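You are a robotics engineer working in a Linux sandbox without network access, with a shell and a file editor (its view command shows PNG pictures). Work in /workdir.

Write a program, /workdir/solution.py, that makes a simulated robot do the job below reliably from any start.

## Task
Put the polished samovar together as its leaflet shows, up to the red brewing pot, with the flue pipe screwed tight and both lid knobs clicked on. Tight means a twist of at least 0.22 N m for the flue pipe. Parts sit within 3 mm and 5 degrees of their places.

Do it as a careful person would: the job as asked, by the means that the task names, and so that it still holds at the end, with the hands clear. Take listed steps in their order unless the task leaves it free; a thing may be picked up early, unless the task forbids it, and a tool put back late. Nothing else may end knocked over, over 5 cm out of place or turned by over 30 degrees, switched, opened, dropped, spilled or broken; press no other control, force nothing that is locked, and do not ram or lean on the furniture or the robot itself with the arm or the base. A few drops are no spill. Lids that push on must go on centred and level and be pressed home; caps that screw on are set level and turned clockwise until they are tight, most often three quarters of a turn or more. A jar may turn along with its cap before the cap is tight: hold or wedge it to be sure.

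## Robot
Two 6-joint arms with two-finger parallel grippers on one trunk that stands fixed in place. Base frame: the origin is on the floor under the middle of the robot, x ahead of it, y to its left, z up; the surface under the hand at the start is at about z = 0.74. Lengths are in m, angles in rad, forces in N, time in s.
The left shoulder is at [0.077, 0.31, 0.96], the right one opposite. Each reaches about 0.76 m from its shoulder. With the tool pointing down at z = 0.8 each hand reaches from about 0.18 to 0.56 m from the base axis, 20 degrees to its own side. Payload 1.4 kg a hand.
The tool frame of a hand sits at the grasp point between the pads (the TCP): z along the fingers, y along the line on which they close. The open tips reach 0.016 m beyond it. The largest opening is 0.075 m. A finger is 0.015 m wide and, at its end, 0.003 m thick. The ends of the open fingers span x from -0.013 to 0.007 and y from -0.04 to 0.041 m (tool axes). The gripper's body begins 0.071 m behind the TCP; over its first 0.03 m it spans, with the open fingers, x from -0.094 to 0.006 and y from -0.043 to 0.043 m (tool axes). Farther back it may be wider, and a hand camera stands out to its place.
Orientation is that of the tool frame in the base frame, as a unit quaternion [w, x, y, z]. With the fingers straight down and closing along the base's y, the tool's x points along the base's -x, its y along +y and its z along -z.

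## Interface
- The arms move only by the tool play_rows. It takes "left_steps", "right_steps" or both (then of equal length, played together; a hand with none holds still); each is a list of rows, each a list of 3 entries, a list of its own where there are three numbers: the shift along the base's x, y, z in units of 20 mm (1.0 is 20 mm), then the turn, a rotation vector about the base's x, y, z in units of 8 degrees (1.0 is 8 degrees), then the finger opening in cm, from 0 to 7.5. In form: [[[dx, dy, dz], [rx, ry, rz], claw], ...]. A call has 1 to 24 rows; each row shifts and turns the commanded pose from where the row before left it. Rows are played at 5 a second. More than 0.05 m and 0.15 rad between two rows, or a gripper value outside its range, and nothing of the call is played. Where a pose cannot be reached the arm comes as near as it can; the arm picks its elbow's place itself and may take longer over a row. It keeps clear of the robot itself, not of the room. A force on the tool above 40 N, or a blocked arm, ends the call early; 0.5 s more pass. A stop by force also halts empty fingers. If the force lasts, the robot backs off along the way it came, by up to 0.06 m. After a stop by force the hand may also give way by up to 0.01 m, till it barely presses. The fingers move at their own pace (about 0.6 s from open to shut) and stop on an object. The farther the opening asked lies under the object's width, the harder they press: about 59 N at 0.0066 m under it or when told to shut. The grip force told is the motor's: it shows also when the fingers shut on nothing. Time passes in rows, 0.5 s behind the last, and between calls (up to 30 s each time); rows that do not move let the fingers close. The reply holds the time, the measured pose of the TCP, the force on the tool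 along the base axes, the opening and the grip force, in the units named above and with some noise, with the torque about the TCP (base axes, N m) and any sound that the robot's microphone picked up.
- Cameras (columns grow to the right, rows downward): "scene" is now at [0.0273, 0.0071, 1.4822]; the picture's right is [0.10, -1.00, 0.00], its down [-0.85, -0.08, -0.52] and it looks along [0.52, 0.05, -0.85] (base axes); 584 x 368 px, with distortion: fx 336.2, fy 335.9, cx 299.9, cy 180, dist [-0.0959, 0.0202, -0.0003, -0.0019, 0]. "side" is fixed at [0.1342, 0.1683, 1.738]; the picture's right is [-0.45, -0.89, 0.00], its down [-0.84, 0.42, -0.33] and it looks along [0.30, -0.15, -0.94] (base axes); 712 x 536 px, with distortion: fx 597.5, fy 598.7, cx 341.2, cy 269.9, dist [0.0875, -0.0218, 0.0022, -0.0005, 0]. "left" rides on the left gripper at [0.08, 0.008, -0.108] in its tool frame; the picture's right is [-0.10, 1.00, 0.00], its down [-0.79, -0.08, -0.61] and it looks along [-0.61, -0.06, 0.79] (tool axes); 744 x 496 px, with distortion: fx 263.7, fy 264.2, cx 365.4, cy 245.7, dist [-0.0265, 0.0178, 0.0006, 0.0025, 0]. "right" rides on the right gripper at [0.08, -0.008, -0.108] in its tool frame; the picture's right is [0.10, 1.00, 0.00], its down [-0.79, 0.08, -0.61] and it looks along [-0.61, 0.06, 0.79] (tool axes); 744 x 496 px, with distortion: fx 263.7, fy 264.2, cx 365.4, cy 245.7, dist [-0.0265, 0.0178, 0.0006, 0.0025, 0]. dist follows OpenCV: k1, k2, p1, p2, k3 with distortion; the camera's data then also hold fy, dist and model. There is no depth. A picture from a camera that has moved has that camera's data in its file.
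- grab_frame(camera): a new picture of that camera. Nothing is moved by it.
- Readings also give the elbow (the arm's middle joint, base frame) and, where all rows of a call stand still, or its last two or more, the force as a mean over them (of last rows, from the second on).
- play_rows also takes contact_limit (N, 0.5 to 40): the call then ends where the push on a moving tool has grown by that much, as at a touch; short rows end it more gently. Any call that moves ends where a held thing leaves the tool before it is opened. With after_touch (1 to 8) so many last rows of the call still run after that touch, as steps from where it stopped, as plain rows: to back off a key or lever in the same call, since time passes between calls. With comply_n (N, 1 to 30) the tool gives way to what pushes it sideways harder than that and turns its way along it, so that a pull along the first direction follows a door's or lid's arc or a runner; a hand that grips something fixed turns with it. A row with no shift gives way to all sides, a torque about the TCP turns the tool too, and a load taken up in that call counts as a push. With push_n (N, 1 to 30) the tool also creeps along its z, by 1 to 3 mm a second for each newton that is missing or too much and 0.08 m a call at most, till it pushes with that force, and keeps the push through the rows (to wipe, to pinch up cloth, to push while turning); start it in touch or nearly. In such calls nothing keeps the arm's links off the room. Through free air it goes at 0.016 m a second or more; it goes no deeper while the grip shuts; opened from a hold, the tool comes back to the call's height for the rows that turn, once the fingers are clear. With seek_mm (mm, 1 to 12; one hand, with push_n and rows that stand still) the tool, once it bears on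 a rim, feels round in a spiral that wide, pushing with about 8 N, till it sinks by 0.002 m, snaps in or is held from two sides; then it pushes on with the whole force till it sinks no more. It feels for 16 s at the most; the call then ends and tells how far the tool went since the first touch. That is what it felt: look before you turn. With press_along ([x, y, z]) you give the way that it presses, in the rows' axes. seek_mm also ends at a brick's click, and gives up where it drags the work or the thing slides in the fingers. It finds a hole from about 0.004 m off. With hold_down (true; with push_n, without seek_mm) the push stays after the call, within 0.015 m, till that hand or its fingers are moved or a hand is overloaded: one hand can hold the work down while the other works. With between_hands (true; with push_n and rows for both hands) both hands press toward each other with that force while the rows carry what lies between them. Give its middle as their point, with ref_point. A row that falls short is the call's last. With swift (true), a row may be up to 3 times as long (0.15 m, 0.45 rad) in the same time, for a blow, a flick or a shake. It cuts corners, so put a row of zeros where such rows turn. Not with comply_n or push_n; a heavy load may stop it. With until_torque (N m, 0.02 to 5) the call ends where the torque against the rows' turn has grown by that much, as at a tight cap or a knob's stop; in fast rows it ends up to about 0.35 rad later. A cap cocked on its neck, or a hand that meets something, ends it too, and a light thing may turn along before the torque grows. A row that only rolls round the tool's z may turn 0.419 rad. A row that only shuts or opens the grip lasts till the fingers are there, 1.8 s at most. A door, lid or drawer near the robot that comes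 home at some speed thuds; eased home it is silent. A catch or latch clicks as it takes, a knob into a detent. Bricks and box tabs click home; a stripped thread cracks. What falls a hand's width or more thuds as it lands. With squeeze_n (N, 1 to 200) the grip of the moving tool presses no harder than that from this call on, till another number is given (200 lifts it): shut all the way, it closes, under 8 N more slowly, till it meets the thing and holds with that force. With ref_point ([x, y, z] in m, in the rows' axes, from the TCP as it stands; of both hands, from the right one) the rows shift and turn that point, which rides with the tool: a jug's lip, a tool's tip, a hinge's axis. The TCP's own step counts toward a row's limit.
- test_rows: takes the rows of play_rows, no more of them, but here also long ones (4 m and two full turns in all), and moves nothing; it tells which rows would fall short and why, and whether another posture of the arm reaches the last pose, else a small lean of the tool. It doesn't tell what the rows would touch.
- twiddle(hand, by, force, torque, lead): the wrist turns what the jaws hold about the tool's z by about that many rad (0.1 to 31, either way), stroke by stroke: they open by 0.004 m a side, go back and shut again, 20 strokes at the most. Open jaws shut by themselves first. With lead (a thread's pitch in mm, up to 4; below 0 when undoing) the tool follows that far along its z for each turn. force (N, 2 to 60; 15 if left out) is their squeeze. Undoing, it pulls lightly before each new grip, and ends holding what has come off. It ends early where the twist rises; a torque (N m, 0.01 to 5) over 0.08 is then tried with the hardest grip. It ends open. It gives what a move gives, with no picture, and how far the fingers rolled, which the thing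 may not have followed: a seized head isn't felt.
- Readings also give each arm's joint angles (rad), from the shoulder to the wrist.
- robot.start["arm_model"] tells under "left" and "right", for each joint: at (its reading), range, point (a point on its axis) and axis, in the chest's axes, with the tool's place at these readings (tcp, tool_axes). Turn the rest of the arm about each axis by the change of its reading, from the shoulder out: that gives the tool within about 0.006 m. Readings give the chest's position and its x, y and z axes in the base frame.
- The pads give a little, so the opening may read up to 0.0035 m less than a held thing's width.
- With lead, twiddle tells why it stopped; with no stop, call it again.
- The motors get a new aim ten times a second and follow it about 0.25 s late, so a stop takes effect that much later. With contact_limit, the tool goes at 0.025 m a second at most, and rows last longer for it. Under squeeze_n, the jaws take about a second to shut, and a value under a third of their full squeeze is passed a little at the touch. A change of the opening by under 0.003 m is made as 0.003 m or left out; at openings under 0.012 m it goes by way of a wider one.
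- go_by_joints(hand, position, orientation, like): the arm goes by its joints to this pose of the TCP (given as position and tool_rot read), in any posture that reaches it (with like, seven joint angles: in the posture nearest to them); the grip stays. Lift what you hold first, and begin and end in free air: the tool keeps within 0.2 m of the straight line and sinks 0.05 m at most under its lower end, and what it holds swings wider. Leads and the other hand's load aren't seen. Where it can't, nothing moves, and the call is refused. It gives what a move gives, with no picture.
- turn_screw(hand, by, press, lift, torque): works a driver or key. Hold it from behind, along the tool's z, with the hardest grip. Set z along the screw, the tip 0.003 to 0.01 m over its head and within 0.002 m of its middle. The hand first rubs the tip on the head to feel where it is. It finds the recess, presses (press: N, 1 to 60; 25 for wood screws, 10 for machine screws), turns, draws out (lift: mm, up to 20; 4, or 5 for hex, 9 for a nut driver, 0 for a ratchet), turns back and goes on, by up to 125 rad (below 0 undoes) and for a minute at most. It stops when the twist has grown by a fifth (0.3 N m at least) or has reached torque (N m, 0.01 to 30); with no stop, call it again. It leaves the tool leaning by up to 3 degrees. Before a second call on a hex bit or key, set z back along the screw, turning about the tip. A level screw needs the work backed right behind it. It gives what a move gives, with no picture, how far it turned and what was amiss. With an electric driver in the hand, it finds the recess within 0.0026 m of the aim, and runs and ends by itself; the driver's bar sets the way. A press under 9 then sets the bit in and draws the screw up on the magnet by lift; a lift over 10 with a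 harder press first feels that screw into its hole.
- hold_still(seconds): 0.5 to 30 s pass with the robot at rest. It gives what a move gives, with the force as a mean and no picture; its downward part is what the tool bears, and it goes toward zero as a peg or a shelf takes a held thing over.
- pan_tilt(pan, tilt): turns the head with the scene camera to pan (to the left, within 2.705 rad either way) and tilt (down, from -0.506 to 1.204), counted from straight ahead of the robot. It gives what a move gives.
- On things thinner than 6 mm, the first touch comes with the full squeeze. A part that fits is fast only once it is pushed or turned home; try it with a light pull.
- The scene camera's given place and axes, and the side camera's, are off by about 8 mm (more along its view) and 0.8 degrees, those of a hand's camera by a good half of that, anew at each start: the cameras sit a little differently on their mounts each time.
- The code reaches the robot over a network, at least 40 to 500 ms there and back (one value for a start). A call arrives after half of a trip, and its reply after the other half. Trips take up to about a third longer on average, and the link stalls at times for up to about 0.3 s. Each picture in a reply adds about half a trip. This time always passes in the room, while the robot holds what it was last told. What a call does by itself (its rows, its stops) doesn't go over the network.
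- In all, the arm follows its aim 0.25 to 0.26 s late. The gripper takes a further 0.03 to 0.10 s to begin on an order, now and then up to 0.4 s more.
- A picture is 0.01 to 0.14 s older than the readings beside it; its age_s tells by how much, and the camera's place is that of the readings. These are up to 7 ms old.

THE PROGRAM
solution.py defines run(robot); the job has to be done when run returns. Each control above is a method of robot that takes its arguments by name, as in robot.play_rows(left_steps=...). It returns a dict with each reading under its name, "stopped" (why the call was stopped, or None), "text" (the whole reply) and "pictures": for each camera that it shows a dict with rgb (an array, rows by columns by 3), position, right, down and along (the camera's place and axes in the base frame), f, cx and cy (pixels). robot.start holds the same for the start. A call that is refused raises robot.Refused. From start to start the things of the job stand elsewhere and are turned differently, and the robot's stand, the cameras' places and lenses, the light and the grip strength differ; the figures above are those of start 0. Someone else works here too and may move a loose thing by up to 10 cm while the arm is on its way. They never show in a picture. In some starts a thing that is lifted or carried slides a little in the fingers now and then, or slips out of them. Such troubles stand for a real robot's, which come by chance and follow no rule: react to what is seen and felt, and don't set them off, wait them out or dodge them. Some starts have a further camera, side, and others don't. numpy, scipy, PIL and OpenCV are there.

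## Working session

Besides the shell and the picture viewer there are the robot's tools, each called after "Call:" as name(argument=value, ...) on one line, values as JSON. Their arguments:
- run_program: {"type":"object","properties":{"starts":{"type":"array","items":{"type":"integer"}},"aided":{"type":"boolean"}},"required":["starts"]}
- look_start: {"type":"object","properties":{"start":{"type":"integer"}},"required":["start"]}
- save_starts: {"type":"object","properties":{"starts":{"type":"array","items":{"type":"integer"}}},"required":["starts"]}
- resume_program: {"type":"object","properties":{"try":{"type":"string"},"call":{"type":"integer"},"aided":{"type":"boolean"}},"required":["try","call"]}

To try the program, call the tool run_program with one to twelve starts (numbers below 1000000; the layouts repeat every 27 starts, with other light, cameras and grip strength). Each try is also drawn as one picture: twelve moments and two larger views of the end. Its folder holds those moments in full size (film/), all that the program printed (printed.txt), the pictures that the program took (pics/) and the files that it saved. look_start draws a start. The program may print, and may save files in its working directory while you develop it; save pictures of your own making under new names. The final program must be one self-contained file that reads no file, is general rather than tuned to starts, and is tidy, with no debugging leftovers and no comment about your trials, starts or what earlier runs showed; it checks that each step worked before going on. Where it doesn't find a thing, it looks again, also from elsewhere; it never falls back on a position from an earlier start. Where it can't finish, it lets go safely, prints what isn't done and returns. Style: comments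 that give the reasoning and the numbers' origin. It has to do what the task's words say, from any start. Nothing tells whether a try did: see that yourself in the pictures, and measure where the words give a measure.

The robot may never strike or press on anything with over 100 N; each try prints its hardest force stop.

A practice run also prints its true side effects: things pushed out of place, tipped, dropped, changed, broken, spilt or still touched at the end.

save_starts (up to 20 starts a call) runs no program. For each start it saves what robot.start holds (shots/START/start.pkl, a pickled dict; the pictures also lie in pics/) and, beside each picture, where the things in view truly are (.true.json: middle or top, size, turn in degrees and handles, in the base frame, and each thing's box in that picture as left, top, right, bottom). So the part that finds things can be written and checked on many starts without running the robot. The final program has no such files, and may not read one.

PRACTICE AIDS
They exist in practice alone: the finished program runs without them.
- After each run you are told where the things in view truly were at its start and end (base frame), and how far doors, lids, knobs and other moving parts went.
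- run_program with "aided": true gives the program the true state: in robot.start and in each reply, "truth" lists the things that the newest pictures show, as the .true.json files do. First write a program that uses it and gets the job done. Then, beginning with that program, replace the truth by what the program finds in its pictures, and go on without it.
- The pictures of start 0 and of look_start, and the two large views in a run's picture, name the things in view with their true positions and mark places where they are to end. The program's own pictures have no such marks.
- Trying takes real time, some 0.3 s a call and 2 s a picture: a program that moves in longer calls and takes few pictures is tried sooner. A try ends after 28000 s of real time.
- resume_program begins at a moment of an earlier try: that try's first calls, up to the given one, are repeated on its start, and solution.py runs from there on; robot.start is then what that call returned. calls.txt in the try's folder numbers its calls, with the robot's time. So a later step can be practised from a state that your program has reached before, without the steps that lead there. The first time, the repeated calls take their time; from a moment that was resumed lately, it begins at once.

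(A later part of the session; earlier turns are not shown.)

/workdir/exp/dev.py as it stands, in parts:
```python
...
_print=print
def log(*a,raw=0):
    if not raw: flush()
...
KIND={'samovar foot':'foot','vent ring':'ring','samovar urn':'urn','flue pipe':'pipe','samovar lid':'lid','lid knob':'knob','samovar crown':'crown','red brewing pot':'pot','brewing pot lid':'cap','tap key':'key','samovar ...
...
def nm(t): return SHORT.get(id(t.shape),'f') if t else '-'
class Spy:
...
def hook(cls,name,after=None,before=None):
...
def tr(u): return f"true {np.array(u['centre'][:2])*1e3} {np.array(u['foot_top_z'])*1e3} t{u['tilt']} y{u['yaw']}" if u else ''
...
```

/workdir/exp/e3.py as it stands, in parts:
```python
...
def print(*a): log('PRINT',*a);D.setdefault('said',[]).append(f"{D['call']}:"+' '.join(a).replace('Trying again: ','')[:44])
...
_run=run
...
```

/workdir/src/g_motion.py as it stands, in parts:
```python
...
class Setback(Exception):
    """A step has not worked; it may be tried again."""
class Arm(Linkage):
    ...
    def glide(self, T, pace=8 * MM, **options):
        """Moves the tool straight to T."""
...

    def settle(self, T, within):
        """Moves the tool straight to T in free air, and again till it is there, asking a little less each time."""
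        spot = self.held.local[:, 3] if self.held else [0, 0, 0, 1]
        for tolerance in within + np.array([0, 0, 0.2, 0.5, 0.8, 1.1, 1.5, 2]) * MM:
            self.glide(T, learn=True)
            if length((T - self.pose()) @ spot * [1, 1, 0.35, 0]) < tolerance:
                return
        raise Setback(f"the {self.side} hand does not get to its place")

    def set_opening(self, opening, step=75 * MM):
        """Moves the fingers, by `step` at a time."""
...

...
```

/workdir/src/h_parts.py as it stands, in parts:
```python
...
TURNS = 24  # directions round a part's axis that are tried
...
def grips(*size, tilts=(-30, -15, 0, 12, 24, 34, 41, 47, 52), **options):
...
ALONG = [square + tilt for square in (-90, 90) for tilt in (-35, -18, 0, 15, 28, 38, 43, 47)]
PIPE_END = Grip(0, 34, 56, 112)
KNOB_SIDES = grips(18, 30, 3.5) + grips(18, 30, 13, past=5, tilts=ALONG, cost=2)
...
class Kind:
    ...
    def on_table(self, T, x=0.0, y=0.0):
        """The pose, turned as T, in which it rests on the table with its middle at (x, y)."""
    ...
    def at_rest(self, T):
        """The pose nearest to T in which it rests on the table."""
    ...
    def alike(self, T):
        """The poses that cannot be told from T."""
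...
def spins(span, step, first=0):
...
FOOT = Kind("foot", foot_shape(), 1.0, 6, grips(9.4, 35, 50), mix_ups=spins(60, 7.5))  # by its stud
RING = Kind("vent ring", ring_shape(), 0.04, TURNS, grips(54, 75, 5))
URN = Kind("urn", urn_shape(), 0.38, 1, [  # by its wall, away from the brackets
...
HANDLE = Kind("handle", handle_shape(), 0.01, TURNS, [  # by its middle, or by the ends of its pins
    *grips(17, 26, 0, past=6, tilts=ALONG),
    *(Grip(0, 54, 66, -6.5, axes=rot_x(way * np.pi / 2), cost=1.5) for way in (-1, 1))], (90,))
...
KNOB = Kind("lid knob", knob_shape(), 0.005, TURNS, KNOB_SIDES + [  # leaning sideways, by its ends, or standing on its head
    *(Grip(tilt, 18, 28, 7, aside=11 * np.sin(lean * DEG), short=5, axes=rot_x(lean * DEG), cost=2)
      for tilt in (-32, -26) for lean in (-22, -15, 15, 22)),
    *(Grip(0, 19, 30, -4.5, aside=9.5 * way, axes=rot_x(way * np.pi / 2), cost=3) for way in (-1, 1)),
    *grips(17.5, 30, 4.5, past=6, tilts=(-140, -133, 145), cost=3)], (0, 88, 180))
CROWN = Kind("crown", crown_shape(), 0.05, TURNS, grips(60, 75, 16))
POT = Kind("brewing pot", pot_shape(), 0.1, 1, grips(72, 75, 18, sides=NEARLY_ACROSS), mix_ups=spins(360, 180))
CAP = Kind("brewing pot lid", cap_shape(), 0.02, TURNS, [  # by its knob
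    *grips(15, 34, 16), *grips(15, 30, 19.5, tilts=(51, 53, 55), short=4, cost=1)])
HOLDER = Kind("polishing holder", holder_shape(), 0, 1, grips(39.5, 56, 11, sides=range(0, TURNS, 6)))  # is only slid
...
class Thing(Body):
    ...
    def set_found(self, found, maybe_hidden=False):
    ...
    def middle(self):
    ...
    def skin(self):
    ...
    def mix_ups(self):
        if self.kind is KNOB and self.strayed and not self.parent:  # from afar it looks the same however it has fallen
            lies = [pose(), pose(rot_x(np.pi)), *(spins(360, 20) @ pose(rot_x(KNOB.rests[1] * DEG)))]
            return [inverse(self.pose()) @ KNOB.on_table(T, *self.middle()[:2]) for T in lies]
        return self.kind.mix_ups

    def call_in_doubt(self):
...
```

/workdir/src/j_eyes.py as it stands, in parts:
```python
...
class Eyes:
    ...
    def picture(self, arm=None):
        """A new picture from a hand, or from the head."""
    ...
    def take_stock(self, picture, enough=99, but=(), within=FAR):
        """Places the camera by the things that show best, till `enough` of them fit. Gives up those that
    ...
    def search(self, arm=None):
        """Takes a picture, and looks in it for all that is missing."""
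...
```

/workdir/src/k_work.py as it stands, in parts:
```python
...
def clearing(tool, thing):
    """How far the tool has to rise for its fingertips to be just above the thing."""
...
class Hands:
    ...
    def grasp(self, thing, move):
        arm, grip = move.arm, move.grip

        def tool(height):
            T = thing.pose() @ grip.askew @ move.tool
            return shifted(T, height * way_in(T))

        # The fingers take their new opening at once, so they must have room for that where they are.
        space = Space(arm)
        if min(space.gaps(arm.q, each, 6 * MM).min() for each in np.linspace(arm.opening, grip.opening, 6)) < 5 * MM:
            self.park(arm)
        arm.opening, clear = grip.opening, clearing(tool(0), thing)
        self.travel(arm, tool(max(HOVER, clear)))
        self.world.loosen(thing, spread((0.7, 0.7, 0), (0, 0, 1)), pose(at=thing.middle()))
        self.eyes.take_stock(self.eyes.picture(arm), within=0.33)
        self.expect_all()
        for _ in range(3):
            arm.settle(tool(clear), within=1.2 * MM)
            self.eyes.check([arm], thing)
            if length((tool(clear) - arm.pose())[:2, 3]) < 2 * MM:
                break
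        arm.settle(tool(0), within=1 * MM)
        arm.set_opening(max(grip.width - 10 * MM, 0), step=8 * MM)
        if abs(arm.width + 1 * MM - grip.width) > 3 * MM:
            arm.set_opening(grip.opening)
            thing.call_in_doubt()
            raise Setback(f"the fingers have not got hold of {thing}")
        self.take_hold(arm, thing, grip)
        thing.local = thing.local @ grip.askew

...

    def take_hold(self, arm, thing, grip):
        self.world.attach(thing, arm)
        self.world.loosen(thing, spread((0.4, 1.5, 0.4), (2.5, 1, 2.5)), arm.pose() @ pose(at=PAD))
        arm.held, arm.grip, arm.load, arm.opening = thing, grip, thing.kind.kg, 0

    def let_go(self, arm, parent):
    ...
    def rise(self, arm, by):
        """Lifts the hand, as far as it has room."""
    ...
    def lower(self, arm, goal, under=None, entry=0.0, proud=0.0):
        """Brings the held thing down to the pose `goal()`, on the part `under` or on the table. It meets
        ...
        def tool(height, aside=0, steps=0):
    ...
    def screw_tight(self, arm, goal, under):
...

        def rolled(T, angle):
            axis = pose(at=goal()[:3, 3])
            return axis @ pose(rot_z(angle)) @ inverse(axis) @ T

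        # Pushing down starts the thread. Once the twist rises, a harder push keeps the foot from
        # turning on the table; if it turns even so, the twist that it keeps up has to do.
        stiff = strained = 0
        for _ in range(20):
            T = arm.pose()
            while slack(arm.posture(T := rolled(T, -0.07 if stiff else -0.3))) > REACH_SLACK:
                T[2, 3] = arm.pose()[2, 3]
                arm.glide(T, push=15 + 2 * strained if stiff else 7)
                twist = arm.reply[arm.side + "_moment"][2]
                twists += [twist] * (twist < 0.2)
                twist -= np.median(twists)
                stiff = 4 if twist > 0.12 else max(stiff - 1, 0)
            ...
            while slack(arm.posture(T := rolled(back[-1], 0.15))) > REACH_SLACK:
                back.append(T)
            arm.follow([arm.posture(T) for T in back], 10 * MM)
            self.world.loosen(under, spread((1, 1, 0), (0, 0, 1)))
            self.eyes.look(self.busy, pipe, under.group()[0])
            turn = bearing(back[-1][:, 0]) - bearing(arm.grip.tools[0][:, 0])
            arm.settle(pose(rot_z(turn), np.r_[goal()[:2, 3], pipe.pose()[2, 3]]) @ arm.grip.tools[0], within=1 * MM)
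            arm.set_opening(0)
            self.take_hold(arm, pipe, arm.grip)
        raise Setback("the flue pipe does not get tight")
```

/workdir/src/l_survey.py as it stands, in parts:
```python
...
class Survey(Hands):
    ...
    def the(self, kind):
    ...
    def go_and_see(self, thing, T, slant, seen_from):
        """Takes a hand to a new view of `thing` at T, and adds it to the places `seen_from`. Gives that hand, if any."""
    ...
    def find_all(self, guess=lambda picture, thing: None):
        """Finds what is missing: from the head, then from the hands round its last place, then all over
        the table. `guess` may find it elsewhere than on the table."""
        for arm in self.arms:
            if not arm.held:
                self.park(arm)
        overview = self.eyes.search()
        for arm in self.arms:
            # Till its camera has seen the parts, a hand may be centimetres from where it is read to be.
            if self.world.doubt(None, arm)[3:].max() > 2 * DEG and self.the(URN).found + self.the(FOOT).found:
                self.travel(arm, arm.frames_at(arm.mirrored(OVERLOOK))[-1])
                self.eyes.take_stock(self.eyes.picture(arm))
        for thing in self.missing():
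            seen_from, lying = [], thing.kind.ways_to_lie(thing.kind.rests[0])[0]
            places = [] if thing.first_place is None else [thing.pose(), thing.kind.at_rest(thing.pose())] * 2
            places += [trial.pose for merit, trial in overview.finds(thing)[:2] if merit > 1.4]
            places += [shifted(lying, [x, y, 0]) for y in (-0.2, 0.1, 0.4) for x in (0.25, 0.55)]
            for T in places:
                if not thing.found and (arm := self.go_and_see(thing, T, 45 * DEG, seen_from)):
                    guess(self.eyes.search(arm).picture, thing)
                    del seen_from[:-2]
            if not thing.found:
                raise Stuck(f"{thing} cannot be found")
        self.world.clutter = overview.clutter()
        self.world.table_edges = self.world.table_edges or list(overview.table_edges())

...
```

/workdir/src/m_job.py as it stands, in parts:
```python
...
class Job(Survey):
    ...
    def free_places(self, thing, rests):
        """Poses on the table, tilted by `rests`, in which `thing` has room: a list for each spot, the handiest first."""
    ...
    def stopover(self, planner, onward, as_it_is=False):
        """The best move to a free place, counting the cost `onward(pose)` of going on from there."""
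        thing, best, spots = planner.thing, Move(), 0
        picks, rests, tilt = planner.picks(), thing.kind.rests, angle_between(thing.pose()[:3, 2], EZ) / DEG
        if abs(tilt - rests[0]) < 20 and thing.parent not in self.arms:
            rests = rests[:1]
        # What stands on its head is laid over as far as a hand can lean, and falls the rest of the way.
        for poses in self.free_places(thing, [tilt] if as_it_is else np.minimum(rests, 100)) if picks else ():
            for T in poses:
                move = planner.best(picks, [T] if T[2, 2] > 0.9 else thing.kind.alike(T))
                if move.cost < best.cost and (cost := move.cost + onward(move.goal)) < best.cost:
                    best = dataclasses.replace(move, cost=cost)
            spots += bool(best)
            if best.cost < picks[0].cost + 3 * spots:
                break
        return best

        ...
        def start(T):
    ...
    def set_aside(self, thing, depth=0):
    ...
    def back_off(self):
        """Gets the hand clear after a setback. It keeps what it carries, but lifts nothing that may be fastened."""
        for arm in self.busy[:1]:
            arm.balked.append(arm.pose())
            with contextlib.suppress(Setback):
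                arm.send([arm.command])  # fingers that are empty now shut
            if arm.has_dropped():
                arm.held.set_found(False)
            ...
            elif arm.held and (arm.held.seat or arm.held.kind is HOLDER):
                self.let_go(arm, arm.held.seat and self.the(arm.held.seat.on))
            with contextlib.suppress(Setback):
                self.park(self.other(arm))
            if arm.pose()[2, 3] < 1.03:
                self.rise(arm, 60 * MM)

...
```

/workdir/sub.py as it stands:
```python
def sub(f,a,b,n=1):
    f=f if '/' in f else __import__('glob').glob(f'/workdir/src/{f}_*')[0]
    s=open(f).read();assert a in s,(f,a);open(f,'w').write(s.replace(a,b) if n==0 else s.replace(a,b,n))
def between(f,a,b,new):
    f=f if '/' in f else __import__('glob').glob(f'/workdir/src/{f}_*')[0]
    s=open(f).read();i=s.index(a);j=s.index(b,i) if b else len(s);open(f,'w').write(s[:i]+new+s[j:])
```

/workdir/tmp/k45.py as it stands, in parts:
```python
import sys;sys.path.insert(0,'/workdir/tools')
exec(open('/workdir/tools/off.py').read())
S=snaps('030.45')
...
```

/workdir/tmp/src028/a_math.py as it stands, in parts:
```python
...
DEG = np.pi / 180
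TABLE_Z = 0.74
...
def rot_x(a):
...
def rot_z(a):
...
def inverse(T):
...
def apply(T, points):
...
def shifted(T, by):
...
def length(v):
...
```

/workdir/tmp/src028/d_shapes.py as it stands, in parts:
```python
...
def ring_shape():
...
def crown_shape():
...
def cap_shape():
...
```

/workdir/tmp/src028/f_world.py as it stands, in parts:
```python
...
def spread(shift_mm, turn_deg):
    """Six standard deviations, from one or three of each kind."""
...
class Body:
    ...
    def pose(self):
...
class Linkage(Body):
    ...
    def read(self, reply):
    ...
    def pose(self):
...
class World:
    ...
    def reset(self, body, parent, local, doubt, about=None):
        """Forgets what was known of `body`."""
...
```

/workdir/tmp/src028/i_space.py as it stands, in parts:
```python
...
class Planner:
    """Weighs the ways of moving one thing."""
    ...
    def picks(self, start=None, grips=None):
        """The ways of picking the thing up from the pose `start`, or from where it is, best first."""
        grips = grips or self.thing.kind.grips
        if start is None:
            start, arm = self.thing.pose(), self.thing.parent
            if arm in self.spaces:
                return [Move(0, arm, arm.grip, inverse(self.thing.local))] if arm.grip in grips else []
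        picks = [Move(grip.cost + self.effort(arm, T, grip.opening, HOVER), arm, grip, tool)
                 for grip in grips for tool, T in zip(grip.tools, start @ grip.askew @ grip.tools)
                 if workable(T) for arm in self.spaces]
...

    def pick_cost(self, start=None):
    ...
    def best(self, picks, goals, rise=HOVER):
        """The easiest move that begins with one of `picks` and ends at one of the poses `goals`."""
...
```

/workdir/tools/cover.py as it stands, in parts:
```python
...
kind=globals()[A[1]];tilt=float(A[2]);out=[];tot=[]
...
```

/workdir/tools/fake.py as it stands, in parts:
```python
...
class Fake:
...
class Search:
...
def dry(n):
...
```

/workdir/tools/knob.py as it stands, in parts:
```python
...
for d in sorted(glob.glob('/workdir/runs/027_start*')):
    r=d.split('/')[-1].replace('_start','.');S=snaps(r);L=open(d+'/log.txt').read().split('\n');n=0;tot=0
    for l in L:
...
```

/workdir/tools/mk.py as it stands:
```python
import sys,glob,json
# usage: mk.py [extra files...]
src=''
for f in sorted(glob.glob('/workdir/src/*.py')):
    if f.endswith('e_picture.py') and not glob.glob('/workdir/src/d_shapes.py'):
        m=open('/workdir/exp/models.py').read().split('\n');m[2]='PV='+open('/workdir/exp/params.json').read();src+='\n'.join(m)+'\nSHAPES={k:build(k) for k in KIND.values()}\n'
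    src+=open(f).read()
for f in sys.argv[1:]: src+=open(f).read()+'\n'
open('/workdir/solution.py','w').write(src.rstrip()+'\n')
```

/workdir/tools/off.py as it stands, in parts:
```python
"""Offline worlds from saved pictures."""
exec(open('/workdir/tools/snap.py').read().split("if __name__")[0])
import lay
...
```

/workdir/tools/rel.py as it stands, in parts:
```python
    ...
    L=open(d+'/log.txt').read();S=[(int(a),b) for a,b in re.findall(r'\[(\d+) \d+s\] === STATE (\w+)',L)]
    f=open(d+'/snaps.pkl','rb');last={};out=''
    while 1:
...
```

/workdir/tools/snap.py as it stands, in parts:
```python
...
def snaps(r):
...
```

```bash
cd /workdir && export OMP_NUM_THREADS=1 && cat > tmp/c.py <<'E'
import sys;sys.path.insert(0,'/workdir/tools')
exec(open('/workdir/tools/off.py').read())
R=[]
for d in sorted(glob.glob('/workdir/runs/02[5-8]_start*')+glob.glob('/workdir/runs/030_start*')):
    L=open(d+'/log.txt').read()
    if 'SITS cap' not in L or not os.path.exists(d+'/snaps.pkl'): continue
    r=d.split('/')[-1].replace('_start','.');S=snaps(r);F=S[max(S)];P={t[0]:t[1] for t in F['things']};T={KIND.get(u['name']):np.array(u['centre']) for u in F['truth']}
    row=[]
    for k in('crown','pot','cap'):
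        p=P[k][:3,3];tr=T[k]-T['pipe']
        if k=='pot': tr=tr-P[k][:3,:3]@[.002,0,0]*0
        row.append([(p-apply(P['pipe'],np.array([0,0,.068])))[:2],(P['urn'][:3,:3]@(apply(inverse(P['urn']),p)-apply(inverse(P['urn'])@P['pipe'],np.array([0,0,.1])))*0+P['urn'][:3,:3]@((apply(inverse(P['urn']),p)-apply(inverse(P['urn'])@P['pipe'],np.array([0,0,.1])))*[1,1,0]))[:2],tr[:2],P[k][:2,0]*1e-3])
    R.append(row)
R=np.array(R)*1e3;print(len(R))
for i,k in enumerate(('crown','pot','cap')):
    print(k,'true rms %.2f'%np.sqrt((R[:,i,2]**2).sum(1).mean()),'err A %.2f'%np.sqrt(((R[:,i,0]-R[:,i,2])**2).sum(1).mean()),'err B %.2f'%np.sqrt(((R[:,i,1]-R[:,i,2])**2).sum(1).mean()),'mean along x: true %.2f est %.2f'%((R[:,i,2]*R[:,i,3]).sum(1).mean(),(R[:,i,0]*R[:,i,3]).sum(1).mean()))
    o=np.argsort(-length(R[:,i,2]));print(' true',length(R[o,i,2]));print(' estA',length(R[o,i,0]));print(' estB',length(R[o,i,1]))
E
python tmp/c.py
```

```text
42
crown true rms 0.90 err A 0.80 err B 0.81 mean along x: true -0.13 est -0.14
 true [1.4 1.4 1.4 1.4 1.4 1.4 1.4 1.  1.  1.  1.  1.  1.  1.  1.  1.  1.  1.  1.  1.  1.  1.  1.  1.  1.  1.  1.  0.  0.  0.  0.  0.  0.  0.  0.  0.  0.  0.  0.  0.  0.  0. ]
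 estA [0.8 0.4 1.4 1.2 0.4 0.8 0.7 0.7 0.5 0.6 0.6 0.6 0.8 0.6 0.6 0.3 0.7 0.6 0.3 0.7 0.5 0.9 0.5 0.2 1.2 1.  0.4 0.7 0.9 0.3 0.4 0.2 0.6 1.  0.8 0.6 0.4 0.6 0.8 0.5 0.3 0.3]
 estB [0.8 0.3 1.4 1.1 0.4 0.8 0.7 0.7 0.7 0.6 0.5 0.6 0.7 0.7 0.6 0.4 0.6 0.7 0.4 0.6 0.6 0.8 0.5 0.2 1.2 1.  0.5 0.8 0.9 0.3 0.4 0.3 0.6 1.  0.8 0.6 0.4 0.7 0.7 0.7 0.4 0.2]
pot true rms 1.18 err A 0.76 err B 0.78 mean along x: true -0.27 est -0.13
 true [2.2 2.2 2.  2.  2.  1.4 1.4 1.4 1.4 1.4 1.4 1.4 1.4 1.4 1.  1.  1.  1.  1.  1.  1.  1.  1.  1.  1.  1.  1.  1.  1.  1.  1.  1.  0.  0.  0.  0.  0.  0.  0.  0.  0.  0. ]
 estA [1.8 1.  1.7 0.9 1.9 1.3 0.6 1.3 0.5 2.2 1.  0.9 2.1 0.7 0.8 0.6 1.3 1.  0.8 1.8 1.  1.7 0.5 0.9 0.5 1.3 1.1 1.2 1.1 0.2 1.  1.2 0.3 0.5 0.8 0.5 0.3 0.1 0.6 0.5 0.9 0.7]
 estB [1.9 0.9 1.7 0.8 1.9 1.4 0.8 1.1 0.5 2.2 1.2 0.8 2.3 0.6 0.9 0.6 1.3 1.1 0.7 1.8 1.  1.6 0.6 0.9 0.4 1.3 1.1 1.1 1.1 0.2 1.1 1.3 0.5 0.7 0.6 0.5 0.3 0.2 0.3 0.5 1.1 0.7]
cap true rms 1.36 err A 0.67 err B 0.65 mean along x: true 0.22 est 0.26
 true [3.2 2.2 2.2 2.2 2.2 2.2 2.2 2.  1.4 1.4 1.4 1.4 1.4 1.4 1.  1.  1.  1.  1.  1.  1.  1.  1.  1.  1.  1.  1.  1.  1.  1.  1.  1.  1.  1.  1.  1.  0.  0.  0.  0.  0.  0. ]
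 estA [2.2 2.  1.3 0.9 2.4 1.6 1.7 2.2 1.6 1.1 1.  1.8 1.6 0.9 0.9 0.8 1.2 0.6 0.7 1.1 0.8 0.6 1.2 1.  1.6 0.1 1.7 0.7 0.4 1.  1.1 0.8 0.8 1.3 0.8 0.9 0.6 0.1 0.5 0.4 1.2 0.1]
 estB [2.3 1.9 1.6 1.  2.5 1.4 1.6 2.  1.6 1.2 0.8 2.  1.3 0.9 0.9 0.7 1.2 0.4 0.6 1.1 1.1 0.8 1.2 1.  1.6 0.3 1.6 0.7 0.3 1.1 1.4 0.8 0.6 1.4 0.8 1.1 0.7 0.4 0.2 0.2 1.3 0.2]
```

```bash
cd /workdir && cp -r src tmp/src030
python - <<'E'
from sub import *
sub('i','''        grips = grips or self.thing.kind.grips
        if start is None:''','''        if start is None:''')
sub('i','''inverse(self.thing.local))] if arm.grip in grips else []''','''inverse(self.thing.local))] if not grips or arm.grip in grips else []''')
sub('i','''                 for grip in grips for tool, T in zip(grip.tools, start @ grip.askew @ grip.tools)''','''                 for grip in grips or self.thing.kind.grips for tool, T in zip(grip.tools, start @ grip.askew @ grip.tools)''')
sub('g','''np.array([0, 0, 0.2, 0.5, 0.8, 1.1, 1.5, 2])''','''np.array([0, 0, 0.2, 0.5, 0.8, 1.1, 1.5, 2, 2, 2, 2])''')
sub('k','''for _ in range(20):''','''for _ in range(30):''')
sub('l','''                self.eyes.take_stock(self.eyes.picture(arm))
''','''                self.eyes.search(arm)
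''')
sub('l','''            places += [shifted(lying, [x, y, 0]) for y in (-0.2, 0.1, 0.4) for x in (0.25, 0.55)]
            for T in places:
                if not thing.found and (arm := self.go_and_see(thing, T, 45 * DEG, seen_from)):''','''            all_over = [shifted(lying, [x, y, 0]) for y in (-0.2, 0.1, 0.4) for x in (0.25, 0.55)]
            for slant, T in [*itertools.product([45], places), *itertools.product([15, 45], all_over)]:
                if not thing.found and (arm := self.go_and_see(thing, T, slant * DEG, seen_from)):''')
E
cat tools/fall.py tools/cover.py; sed -n 1,108p src/c_arm.py
```

```text
"""python tools/fall.py KIND tilt "starts": dry run of one step with that kind lying"""
import sys;A=sys.argv;__name__='x';exec(open('/workdir/tools/fake.py').read())
K=eval(A[1]);_fit=Job.fit
def fit(h,seat):
    if seat.kind is K and not D.get('fell'):
        D['fell']=1;D['moves']=[];D['t0']=time.process_time()
        t=min((t for t in h.loose if t.kind is K),key=lambda t:length(t.middle()-h.pose_of(seat)[:3,3]));yaw=np.random.uniform(0,360)
        h.world.reset(t,None,K.on_table(pose(rot_z(yaw*DEG)@rot_x(float(A[2])*DEG)),*t.middle()[:2]),spread(1,1));D['moves'].append('%.2f,%.2f yaw %.0f'%(*t.middle()[:2],yaw))
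    elif not D.get('fell'):
        t=min((t for t in h.loose if t.kind is seat.kind),key=lambda t:length(t.middle()-h.pose_of(seat)[:3,3]))
        if seat.kind is URN: h.clear_round_site()
        for a in h.busy[::-1]+h.arms: h.park(a)
        u=h.the(seat.on);h.world.reset(t,u,inverse(u.pose())@h.pose_of(seat),spread(1,1));t.seat=seat;h.loose.remove(t);return
    if len(D['said'])>2: raise SystemExit
    _fit(h,seat);D['moves'].append('DONE %.0fs'%(time.process_time()-D['t0']));raise SystemExit
Job.fit=fit
for n in eval(A[3]):
    D['fell']=0;np.random.seed(n)
    try: dry(n)
    except SystemExit: _print(n,*D['moves'],D['said'],flush=True)
"""Share of ways of lying, at each layout's own place, in which a fallen thing can be picked at all."""
import sys;A=sys.argv;sys.argv=['x']
exec(open('/workdir/tools/fake.py').read().split("if __name__")[0])
kind=globals()[A[1]];tilt=float(A[2]);out=[];tot=[]
for n in range(27):
    h=Job(Spy(Fake(n)));s=Search(h.world,None)
    for t in h.world.things:
        if not t.found: s.find(t)
    for t in [t for t in h.world.things if t.kind is kind]:
        P=Planner(t,but=h.loose);ok=[P.pick_cost(kind.on_table(pose(rot_z((y+7*n)*DEG)@rot_x(tilt*DEG)),*t.middle()[:2]))<99 for y in range(0,360,30)]
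        tot+=ok
        if not all(ok): out.append(f'{n}:{sum(ok)}')
_print(A[1:],'%.2f'%np.mean(tot),' '.join(out))
# ----------------------------------------------------------------------------
# The arms' geometry (from robot.start["arm_model"], with all joints at zero)
# ----------------------------------------------------------------------------

SIDES = {"left": 1, "right": -1}
UPPER_ARM, FOREARM, WRIST = 0.264, np.array([-0.06, 0, 0.245]), 0.074
TOOL = np.array([0.044, 0, 0.1663])  # from where the last two axes cross to the TCP
LINKS = [0.02 * EX, UPPER_ARM * EZ, FOREARM, WRIST * EZ, 0 * EZ, TOOL]
JOINTS = [(rot_z, 2), (rot_y, 1), (rot_y, 1), (rot_y, 1), (rot_x, 0), (rot_z, 2)]
# The first joint is kept to the front, the second off the trunk, and the elbow short of
# straight (0.24), where it would flip.
JOINT_LOW = np.array([-1.75, -0.75, 0.50, -1.536, -1.536, -2.059])
JOINT_HIGH = np.array([1.75, 1.62, 2.75, 1.536, 1.536, 2.059])
DOWN = np.diag([-1.0, 1.0, -1.0])


def shoulder(side):
    return np.array([0.06, 0.3 * SIDES[side], 0.96])


def joints_read(side, reply):
    """The six moving joints, with the same signs for both arms."""
    j, s = reply[side + "_joint angles"], -SIDES[side]
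    return np.array([s * j[0], j[1], j[3], j[4], s * (j[5] - np.pi / 2), s * j[6]])


def chain(side, q):
    """The frames behind the six joints, then the tool's."""
    rot, at, frames = np.eye(3), shoulder(side), []
    for (turn, _), angle, link in zip(JOINTS, q, LINKS):
        rot = rot @ turn(angle)
        frames.append(pose(rot, at))
        at = at + rot @ link
    return frames + [pose(rot, at)]


def forward(side, q):
    return chain(side, q)[-1]


def jacobian(frames):
    """Change of the tool, in its own axes, for each rad of each joint."""
    axes = np.array([T[:3, k] for T, (_, k) in zip(frames, JOINTS)])
    levers = frames[-1][:3, 3] - np.array(frames)[:-1, :3, 3]
    rot = frames[-1][:3, :3]
    return np.hstack([np.cross(axes, levers) @ rot, axes @ rot]).T


def joints_for(side, T):
    """The elbow-up posture that puts the tool at T; out of range where there is none."""
    x, y, z = T[:3, 3] - T[:3, :3] @ TOOL - shoulder(side)
    heading = np.arctan2(y, x)
    rot = rot_z(-heading) @ T[:3, :3]
    pitch = (np.arctan2(rot[0, 2], rot[2, 2]) + 1) % (2 * np.pi) - 1
    out, up = np.hypot(x, y) - 0.02 - WRIST * np.sin(pitch), z - WRIST * np.cos(pitch)
    fore = np.hypot(FOREARM[0], FOREARM[2])
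    cos = (out * out + up * up - UPPER_ARM ** 2 - fore ** 2) / (2 * UPPER_ARM * fore)
    bend = np.arccos(max(cos, -1)) if cos < 1 else 1 - cos
    lift = np.arctan2(out, up) - np.arctan2(fore * np.sin(bend), UPPER_ARM + fore * np.cos(bend))
    elbow = bend - np.arctan2(FOREARM[0], FOREARM[2])
    return np.array([heading, lift, elbow, pitch - lift - elbow,
                     np.arctan2(-rot[1, 2], np.hypot(rot[1, 0], rot[1, 1])),
                     np.arctan2(rot[1, 0], rot[1, 1])])


def slack(q):
    """How far the nearest joint is from the end of its range, or the elbow from folding the hand onto the upper arm."""
    return min((q - JOINT_LOW).min(), (JOINT_HIGH - q).min(), 2.8 - q[2] - q[3] / 2)


def gravity_torques(frames, load):
    """N m on each joint from rough link masses, and from `load` kg at the TCP."""
    at = np.array(frames)[:, :3, 3]
    weights = [(1, 1.2, (at[1] + at[2]) / 2), (2, 1.0, (at[2] + at[3]) / 2), (3, 0.8, at[4]),
               (5, 0.9, apply(frames[6], [-0.044, 0, -0.11])), (5, load, at[6])]
    torques = np.zeros(6)
    for link, kg, centre in weights:
        for j in range(1, link + 1):
            axis, lever = frames[j][:3, JOINTS[j][1]], centre - at[j]
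            torques[j] += 9.81 * kg * (lever[0] * axis[1] - lever[1] * axis[0])
    return torques


def _finger(sign):
    """A finger in the tool's frame (mm), with its pad at y = 0; measured in the hand cameras."""
    def level(z, front, back, inner, outer):
        return [(x, sign * y, z) for x in (front, back) for y in (inner, outer)]
    tip, bend, root = (level(15.4, 6.4, -5, 0, 3), level(-6.2, 6.4, -23.4, 0.2, 6.3),
                       level(-40, 7.2, -55.3, 2.8, 17.7))
    base = [Hull(HAND, level(-39, 8, -56, 2, 19) + level(-52, 9, -94, 2, 24) + level(-62, 9, -94, 2, 24))]
    slide = box(HAND, (-14, 9), (-48, 24), (-71, -55)) if sign > 0 else box(HAND, (-94, -74), (-24, 48), (-71, -55))
    return Shape(Hull(HAND, tip + bend), Hull(HAND, bend + root), rough=base + [slide])


FINGERS = {sign: _finger(sign) for sign in (-1, 1)}
PALM = Shape(rough=[box(HAND, (-95, 7), (-50, 50), (-87, -64)), rod(HAND, (-44, 0, -87), (-44, 0, -186), 30),
                    box(HAND, (-92, -72), (-22, 22), (-105, -87))])
CAMERA_STALK = Shape(rough=[rod(HAND, (-16, 0, -116), (72, 0, -116), 12), Hull(HAND, [
    (x, y, z) for x, z in ((96.6, -95.2), (63.4, -120.8), (110.6, -113.4), (77.4, -139)) for y in (-22, 22)])])
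# The links in their joints' frames, as (joint, from, to, radius) in mm.
LIMBS = [(0, (0, 0, -60), (20, 0, 0), 55), (1, (0, 0, 0), (0, 0, 264), 50), (2, (0, 0, 0), (-60, 0, 60), 50),
         (2, (-60, 0, 60), (-60, 0, 245), 40), (3, (0, 0, -10), (0, 0, 45), 48), (3, (-80, 0, 74), (-35, 0, 74), 38)]
LIMB_SHAPES = [(j, Shape(rough=[rod(HAND, a - 0.6 * r * unit(np.subtract(b, a)),
                                    b + 0.6 * r * unit(np.subtract(b, a)), r)])) for j, a, b, r in LIMBS]
TRUNK = Shape(box(HAND, (-80, 161), (-415, 415), (805, 890)),
              rough=[box(HAND, (-80, 125), (-400, 400), (740, 805)), rod(HAND, (-40, 0, 890), (-40, 0, 1400), 45)])
```

```bash
cd /workdir && export OMP_NUM_THREADS=1 && python - <<'E'
from sub import *
sub('h','''RING = Kind("vent ring", ring_shape(), 0.04, TURNS, grips(54, 75, 5))''','''RING = Kind("vent ring", ring_shape(), 0.04, TURNS, grips(54, 75, 5) + grips(54, 75, 12, past=7, tilts=ALONG, cost=3), (0, 90))''')
sub('h','''CROWN = Kind("crown", crown_shape(), 0.05, TURNS, grips(60, 75, 16))''','''CROWN = Kind("crown", crown_shape(), 0.05, TURNS, [  # by its rim, or by its neck
    *grips(60, 75, 16), *grips(60, 75, 24, past=7, tilts=ALONG, cost=3), *grips(45.8, 66, 5, past=7, tilts=UPENDED, cost=3)],
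    (0, 71, 180))''')
sub('h','''CAP = Kind("brewing pot lid", cap_shape(), 0.02, TURNS, [  # by its knob
    *grips(15, 34, 16), *grips(15, 30, 19.5, tilts=(51, 53, 55), short=4, cost=1)])''','''CAP = Kind("brewing pot lid", cap_shape(), 0.02, TURNS, [  # by its knob, or by its rim
    *grips(15, 34, 16), *grips(15, 30, 19.5, tilts=(51, 53, 55), short=4, cost=1),
    *grips(46, 64, 7.7, past=7, tilts=ALONG, cost=3)], (0, 131))''')
sub('h','''PIPE_END = Grip''','''UPENDED = (-160, -145, -133, 120, 135, 150, 180)
PIPE_END = Grip''')
sub('h','''        if self.kind is KNOB and self.strayed and not self.parent:  # from afar it looks the same however it has fallen
            lies = [pose(), pose(rot_x(np.pi)), *(spins(360, 20) @ pose(rot_x(KNOB.rests[1] * DEG)))]
            return [inverse(self.pose()) @ KNOB.on_table(T, *self.middle()[:2]) for T in lies]
''','''        # From afar, small round things look much the same however they have fallen.
        if self.kind in (KNOB, CROWN, CAP) and self.strayed and not self.parent:
            return [inverse(self.pose()) @ self.kind.on_table(spin @ pose(rot_x(rest * DEG)), *self.middle()[:2])
                    for rest in self.kind.rests for spin in spins(360, 20 if rest % 180 else 360)]
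''')
sub('m','''        # What stands on its head is laid over as far as a hand can lean, and falls the rest of the way.
        for poses in self.free_places(thing, [tilt] if as_it_is else np.minimum(rests, 100)) if picks else ():''','''        # What lies on its head is laid over as far as a hand can lean, and falls the rest of the way.
        rests = [tilt] if as_it_is else [rest if abs(tilt - rest) < 105 else tilt - 82 for rest in rests if rest < tilt + 105]
        for poses in self.free_places(thing, rests) if picks else ():''')
E
cat > tools/chaos.py <<'E'
"""Dry runs with injected troubles: chaos.py "seeds" """
import sys;A=sys.argv;__name__='x';exec(open('/workdir/tools/fake.py').read())
import signal
def alarm(*a): raise TimeoutError
signal.signal(signal.SIGALRM,alarm)
R=np.random.default_rng(0);J=[None];DROPS=len(A)>2
hook(Job,'__init__',lambda r,h,*a:J.__setitem__(0,h))
def note(s): D['moves'].append('<'+s+'>');log('CHAOS',s)
def go_by_joints(s,hand,position,orientation,like):
    w,x,y,z=orientation;s.T[hand]=pose(Rotation.from_quat([x,y,z,w]).as_matrix(),position);return _play(s)
Fake.go_by_joints=go_by_joints;_play=Fake.play_rows
def free_spot(t,xy,T,r):
    h=J[0];tree=cKDTree(np.vstack([o.skin()[:,:2] for o in h.world.things if o is not t]))
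    for i in range(400):
        p=xy+R.normal(0,r+i*.0005,2);P=t.kind.on_table(T,*p)
        if p[0]>.22 and all(p@o<e-.02 for o,e in h.world.table_edges) and tree.query(apply(P,t.shape.coarse_skin)[:,:2])[0].min()>.004: break
    return P
def play(s,**k):
    r=_play(s,**k);h=J[0]
    for a in h.arms if h else ():
        rows=k.get(a.side+'_steps',[])
        if len(rows)>1 and R.random()<.012: note('stop');r['stopped']='stop'
        elif DROPS and len(rows)>8 and a.held and a.held.kind.kg and not a.held.seat and R.random()<.04:
            t=a.held;rest=R.choice(t.kind.rests);note(f'drop {nm(t)} {rest}');D['w']=0;r['stopped']='left'
            t.true=free_spot(t,t.middle()[:2],pose(rot_z(R.uniform(0,7))@rot_x(rest*DEG)),.03);log('  lies',t.true)
    return r
Fake.play_rows=play
World.in_plain_view=lambda *a:True
_find=Search.find
def find(s,t):
    if not t.strayed: _find(s,t);t.first_place=t.middle();return
    T=t.__dict__.pop('true',None)
    if T is None:
        T=t.pose()
        if apply(T,t.shape.skin)[:,2].min()>TABLE_Z+.005: return
    s.w.reset(t,None,T,spread(1,1));t.set_found(True)
Search.find=find;Search.finds=lambda s,t:[]
_look=Eyes.look
def look(e,arms,t,under=None):
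    p,q=_look(e,arms,t,under)
    if R.random()<.015: note('blind '+sys._getframe(1).f_code.co_name);q=.1
    return p,q
Eyes.look=look
_stock=Eyes.take_stock
def stock(e,*a,**k):
    _stock(e,*a,**k);c=[t for t in J[0].loose if t.found and t.parent is None and t.examined and t not in (k.get('but') or a[2:3] and a[2] or ())] if J[0] else []
    if c and R.random()<.005: t=c[R.integers(len(c))];note('moved '+nm(t));t.true=free_spot(t,t.middle()[:2],t.pose(),.04);t.set_found(False)
Eyes.take_stock=stock
_sits=Job.sits
Job.sits=lambda h,t,s:_sits(h,t,s) and not (R.random()<.08 and not note('sits'))
for n in eval(A[1]):
    R=np.random.default_rng(n);J[0]=None;LOG=open(f'log{n}.txt','w');signal.alarm(200);D.update(moves=[],said=[],call=0);t0=time.process_time();err=''
    try: _run(Spy(Fake(n%27)))
    except Exception:
        import traceback;err=traceback.format_exc()[-900:]
    said=[s for s in D['said'] if not any(x in s for x in(':stop',':left','moved','sit right','shifted','should be'))]
    _print(n,'cpu %.0f sim %.0f'%(time.process_time()-t0,D['t']),sum('<' in m for m in D['moves']),said[-4:],' '.join(D['moves'][-8:]) if said or err else '',err,flush=True)
E
python tools/mk.py exp/dev.py exp/e3.py; (timeout 550 python tools/chaos.py "range(0,12)" > tmp/c1.txt 2>&1 &) ; timeout 550 python tools/chaos.py "range(12,24)" > tmp/c2.txt 2>&1; sleep 5; cat tmp/c1.txt tmp/c2.txt
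```

```text
0 cpu 33 sim 1150 10 []  
1 cpu 22 sim 945 3 []  
2 cpu 29 sim 1004 8 []  
3 cpu 39 sim 1526 14 ['626:the brewing pot lid is not where it should b'] <blind check> knob:r1 crown:l1 pot:l6 <moved cap> cap:l1 <blind check> cap:r1 
4 cpu 29 sim 1068 7 []  
5 cpu 37 sim 1454 13 []  
6 cpu 26 sim 905 3 []  
7 cpu 33 sim 1041 6 []  
8 cpu 20 sim 761 1 []  
9 cpu 24 sim 868 3 []  
10 cpu 28 sim 1095 5 []  
11 cpu 31 sim 1054 6 []  
12 cpu 27 sim 978 6 []  
13 cpu 37 sim 1384 16 []  
14 cpu 45 sim 1266 9 []  
15 cpu 25 sim 963 5 []  
16 cpu 28 sim 1076 7 []  
17 cpu 39 sim 1323 12 []  
18 cpu 36 sim 1222 6 []  
19 cpu 29 sim 907 2 []  
20 cpu 25 sim 1023 9 []  
21 cpu 28 sim 1115 12 []  
22 cpu 28 sim 1057 5 []  
23 cpu 25 sim 1023 4 []  
```

```bash
cd /workdir && export OMP_NUM_THREADS=1 && python - <<'E'
from sub import *
sub('k','''        arm.opening, clear = grip.opening, clearing(tool(0), thing)''','''        arm.grip, arm.opening, clear = grip, grip.opening, clearing(tool(0), thing)''')
sub('k','''            arm.set_opening(grip.opening)
            thing.call_in_doubt()''','''            thing.call_in_doubt()''')
sub('k','''self.take_hold(arm, thing, grip)''','''self.take_hold(arm, thing)''')
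sub('k','''self.take_hold(arm, pipe, arm.grip)''','''self.take_hold(arm, pipe)''')
sub('k','''def take_hold(self, arm, thing, grip):''','''def take_hold(self, arm, thing):''')
sub('k','''arm.held, arm.grip, arm.load, arm.opening = thing, grip, thing.kind.kg, 0''','''arm.held, arm.load, arm.opening = thing, thing.kind.kg, 0''')
sub('m','''                self.let_go(arm, arm.held.seat and self.the(arm.held.seat.on))
''','''                self.let_go(arm, arm.held.seat and self.the(arm.held.seat.on))
            elif not arm.held and arm.grip:
                arm.set_opening(arm.grip.opening)
''')
E
python tools/mk.py exp/dev.py exp/e3.py; (timeout 570 python tools/chaos.py "range(27,37)" d > tmp/c1.txt 2>&1 &) ; timeout 570 python tools/chaos.py "range(37,47)" d > tmp/c2.txt 2>&1; sleep 3; cat tmp/c1.txt tmp/c2.txt
```

```text
27 cpu 26 sim 903 4 []  
28 cpu 26 sim 1040 4 []  
29 cpu 31 sim 1099 5 []  
30 cpu 34 sim 1159 5 ['508:no hand can get at the brewing pot lid', '510:no hand can get at the brewing pot lid', '512:no hand can get at the brewing pot lid', '512:Giving up: too many setbacks. Not fitted: th'] <stop> knob:r1 knob:l1 crown:l9 crown:l1 pot:l4 cap:l4 <drop cap 131> 
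31 cpu 30 sim 1297 9 []  
32 cpu 32 sim 991 4 []  
33 cpu 40 sim 1148 7 []  
34 cpu 36 sim 1364 11 []  
35 cpu 26 sim 1080 10 []  
36 cpu 23 sim 728 6 ['300:no hand can get at the handle', '302:no hand can get at the handle', '304:no hand can get at the handle', '304:Giving up: too many setbacks. Not fitted: th'] pipe:l2 pipe:l1 handle:r4 <drop handle 90> handle:r7 <moved pot> <blind pick> handle:r9 
37 cpu 38 sim 729 4 ['302:no hand can get at the handle', '305:no hand can get at the handle', '307:no hand can get at the handle', '307:Giving up: too many setbacks. Not fitted: th'] cap:l0 <stop> urn:l1 pipe:l5 pipe:l1 handle:r5 <moved crown> <drop handle 90> 
38 cpu 37 sim 1238 8 []  
39 cpu 29 sim 1126 6 []  
40 cpu 26 sim 944 5 []  
41 cpu 43 sim 1117 5 []  
42 cpu 28 sim 974 4 []  
43 cpu 32 sim 1318 9 []  
44 cpu 36 sim 1411 12 []  
45 cpu 47 sim 1443 13 []  
46 cpu 30 sim 1003 6 []  
```

```bash
cd /workdir; export OMP_NUM_THREADS=1; grep -A4 "CHAOS drop" tmp/fake/log3[067].txt | grep -v "^--" | cut -c1-120 | tail -32; grep "MOVE handle" tmp/fake/log36.txt; cat > tools/cover.py <<'E'
"""Share of ways of lying, near each layout's own place, in which a fallen thing can be picked at all."""
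import sys;A=sys.argv;sys.argv=['x']
exec(open('/workdir/tools/fake.py').read().split("if __name__")[0])
kind=globals()[A[1]];tilt=float(A[2]);out=[];tot=[]
for n in range(27):
    h=Job(Spy(Fake(n)));s=Search(h.world,None)
    for t in h.world.things:
        if not t.found: s.find(t)
    for t in [t for t in h.world.things if t.kind is kind]:
        P=Planner(t,but=h.loose+[h.the(HOLDER)]*(kind is HANDLE));ok=[P.pick_cost(kind.on_table(pose(rot_z((y+7*n)*DEG)@rot_x(tilt*DEG)),*t.middle()[:2]))<99 for y in range(0,360,30)]
        tot+=ok
        if not all(ok): out.append(f'{n}:{sum(ok)}')
_print(A[1:],'%.2f'%np.mean(tot),' '.join(out))
E
(python tools/cover.py HANDLE 90;python tools/cover.py CROWN 180;python tools/cover.py KEY 100) & (python tools/cover.py CAP 131; python tools/cover.py CROWN 71;python tools/cover.py KNOB 88); wait
```

```text
tmp/fake/log30.txt:[95 230s] CHAOS drop crown 180
tmp/fake/log30.txt-[95 230s]   lies [[ 1.   0.   0.   0.3]
tmp/fake/log30.txt- [ 0.  -1.  -0.   0.6]
tmp/fake/log30.txt- [ 0.   0.  -1.   0.8]
tmp/fake/log30.txt- [ 0.   0.   0.   1. ]]
tmp/fake/log30.txt:[477 1062s] CHAOS drop cap 131
tmp/fake/log30.txt-[477 1062s]   lies [[ 0.9 -0.3 -0.4  0.6]
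tmp/fake/log30.txt- [-0.5 -0.6 -0.6  0. ]
tmp/fake/log30.txt- [ 0.   0.8 -0.7  0.8]
tmp/fake/log30.txt- [ 0.   0.   0.   1. ]]
tmp/fake/log36.txt:[230 547s] CHAOS drop handle 90
tmp/fake/log36.txt-[230 547s]   lies [[ 0.1  0.  -1.   0.7]
tmp/fake/log36.txt- [-1.   0.  -0.1 -0.1]
tmp/fake/log36.txt- [ 0.   1.   0.   0.7]
tmp/fake/log36.txt- [ 0.   0.   0.   1. ]]
tmp/fake/log37.txt:[31 97s] CHAOS drop crown 0
tmp/fake/log37.txt-[31 97s]   lies [[ 0.8  0.6  0.   0.4]
tmp/fake/log37.txt- [-0.6  0.8  0.  -0. ]
tmp/fake/log37.txt- [ 0.   0.   1.   0.7]
tmp/fake/log37.txt- [ 0.   0.   0.   1. ]]
tmp/fake/log37.txt:[276 649s] CHAOS drop handle 90
tmp/fake/log37.txt-[276 649s]   lies [[-1.  -0.   0.2  0.4]
tmp/fake/log37.txt- [ 0.2 -0.   1.  -0.1]
tmp/fake/log37.txt- [ 0.   1.   0.   0.7]
tmp/fake/log37.txt- [ 0.   0.   0.   1. ]]
[222 528s] MOVE handle right cost 4.5 tilt 47 w 17 from [ 650. -121.] to [435.5   1.9 876.8]
[246 598s] MOVE handle right cost 6.6 tilt 47 w 17 from [ 670.5 -177.4] to [435.5   1.9 876.8]
[270 662s] MOVE handle right cost 8.6 tilt 47 w 17 from [ 670.5 -177.4] to [435.5   1.9 876.8]
['HANDLE', '90'] 0.85 0:8 0:8 2:10 2:10 3:6 3:0 5:10 6:10 7:10 8:10 8:10 9:8 9:6 10:6 10:6 11:8 11:8 15:10 19:8 19:10 20:10 20:10 21:8 21:8 25:8 25:8
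['CAP', '131'] 0.80 3:0 6:0 12:6 13:5 15:9 17:7 20:10 23:0 25:6
['CROWN', '180'] 1.00 
['KEY', '100'] 0.76 2:4 9:10 11:3 12:8 13:4 14:4 17:8 18:5 19:6 21:3 23:10 25:7 26:7
['CROWN', '71'] 1.00 
['KNOB', '88'] 0.95 0:8 2:11 4:10 15:10 18:0 19:5 26:8
```

```bash
cd /workdir && export OMP_NUM_THREADS=1
cat > exp/e6.py <<'EOF'
# practice only: lets knobs fall and turns parts over, to exercise the recovery
def dice(): return int(D['robot'].start['pictures']['scene']['rgb'].sum())
_pick=Hands.pick
def pick(h,t,m):
    _pick(h,t,m)
    if dice()%2: return
    if t.kind is KNOB and t not in D.setdefault('dropped',[]) and .28<t.middle()[0] and min(e-t.middle()[:2]@o for o,e in h.world.table_edges)>.09:
        D['dropped'].append(t);a=m.arm;log('FORCED DROP',nm(t))
        a.glide(a.pose()@pose(rot_x(.2)));a.held=None;a.set_opening(a.grip.opening);a.set_opening(a.grip.opening);a.held=t;a.set_opening(0)
Hands.pick=pick
_fit0=Job.fit
def fit(h,seat):
    if seat.kind in (CROWN,CAP) and (t:=h.the(seat.kind)) not in D.setdefault('dropped',[]):
        D['dropped'].append(t)
        for again in (0,1):
            P=Planner(t);picks=P.picks()
            for tilt in ((120,71) if again else (120,)) if t.kind is CROWN else (118,108):
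                m=P.best(picks,[A for poses in itertools.islice(h.free_places(t,[tilt]),4) for T in poses for A in t.kind.alike(T)])
                if m: break
            if m: break
            if not again: h.set_aside(t)
        if m:
            log('FORCED FLIP',nm(t),tilt);h.pick(t,m);h.lower(m.arm,lambda:m.goal);h.let_go(m.arm,None);h.rise(m.arm,.05);t.set_found(False);raise Setback('flipped')
    _fit0(h,seat)
Job.fit=fit
EOF
python tools/mk.py exp/dev.py exp/e3.py; (python tools/fall.py CROWN 180 "[0,1,5,13]"; python tools/fall.py RING 90 "[0,1]") & python tools/fall.py CAP 131 "[0,1,5,13,7,8]"; wait;  python tools/mk.py exp/dev.py exp/e3.py exp/e6.py; cat > tmp/f.py <<'E'
__name__='x';exec(open('/workdir/tools/fake.py').read())
hook(Thing,'set_found',lambda r,t,f,**k:f or D.update(fallen=t.kind.at_rest(t.pose()@pose())))
for n in eval(sys.argv[1]): dry(n);_print([l for l in open('log.txt') if 'FORCED' in l][-2:])
E
timeout 300 python tmp/f.py "[1,4]"
```

```text
0 0.33,0.44 yaw 198 crown:l9 crown:l1 DONE 4s []
1 0.23,-0.13 yaw 150 crown:l9 crown:l1 DONE 5s []
5 0.37,0.40 yaw 80 crown:l9 crown:l1 DONE 4s []
13 0.36,-0.35 yaw 280 crown:r9 crown:r1 DONE 4s []
0 0.31,0.32 yaw 198 ring:l6 DONE 1s []
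1 0.34,0.15 yaw 150 ring:l9 ring:r5 DONE 3s []
0 0.44,-0.23 yaw 198 ['60:no hand can take the brewing pot lid to its ', '63:no hand can take the brewing pot lid to its ', '65:no hand can take the brewing pot lid to its ']
1 0.45,-0.34 yaw 150 ['65:no hand can take the brewing pot lid to its ', '68:no hand can take the brewing pot lid to its ', '70:no hand can take the brewing pot lid to its ']
5 0.50,-0.29 yaw 80 ['105:no hand can take the brewing pot lid to its ', '108:no hand can take the brewing pot lid to its ', '110:no hand can take the brewing pot lid to its ']
13 0.62,-0.05 yaw 280 ['58:no hand can take the brewing pot lid to its ', '61:no hand can take the brewing pot lid to its ', '63:no hand can take the brewing pot lid to its ']
7 0.28,-0.23 yaw 27 ['103:no hand can take the brewing pot lid to its ', '106:no hand can take the brewing pot lid to its ', '108:no hand can take the brewing pot lid to its ']
8 0.44,-0.28 yaw 314 ['44:no hand can take the brewing pot lid to its ', '47:no hand can take the brewing pot lid to its ', '49:no hand can take the brewing pot lid to its ']
1 cpu 27 sim 963 pipe:l1 foot:l0 ring:l1 urn:l0 pipe:l1 pipe:l1 handle:r4 handle:r4 key:r2 lid:r1 knob:l1 knob:r1 crown:l1 crown:l1 crown:r1 pot:l2 cap:r0 cap:r1 ['flipped']
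Still running in the background as job /tmp/bash_jobs.1000/e4e3072dadf1 (pid 15403).
```

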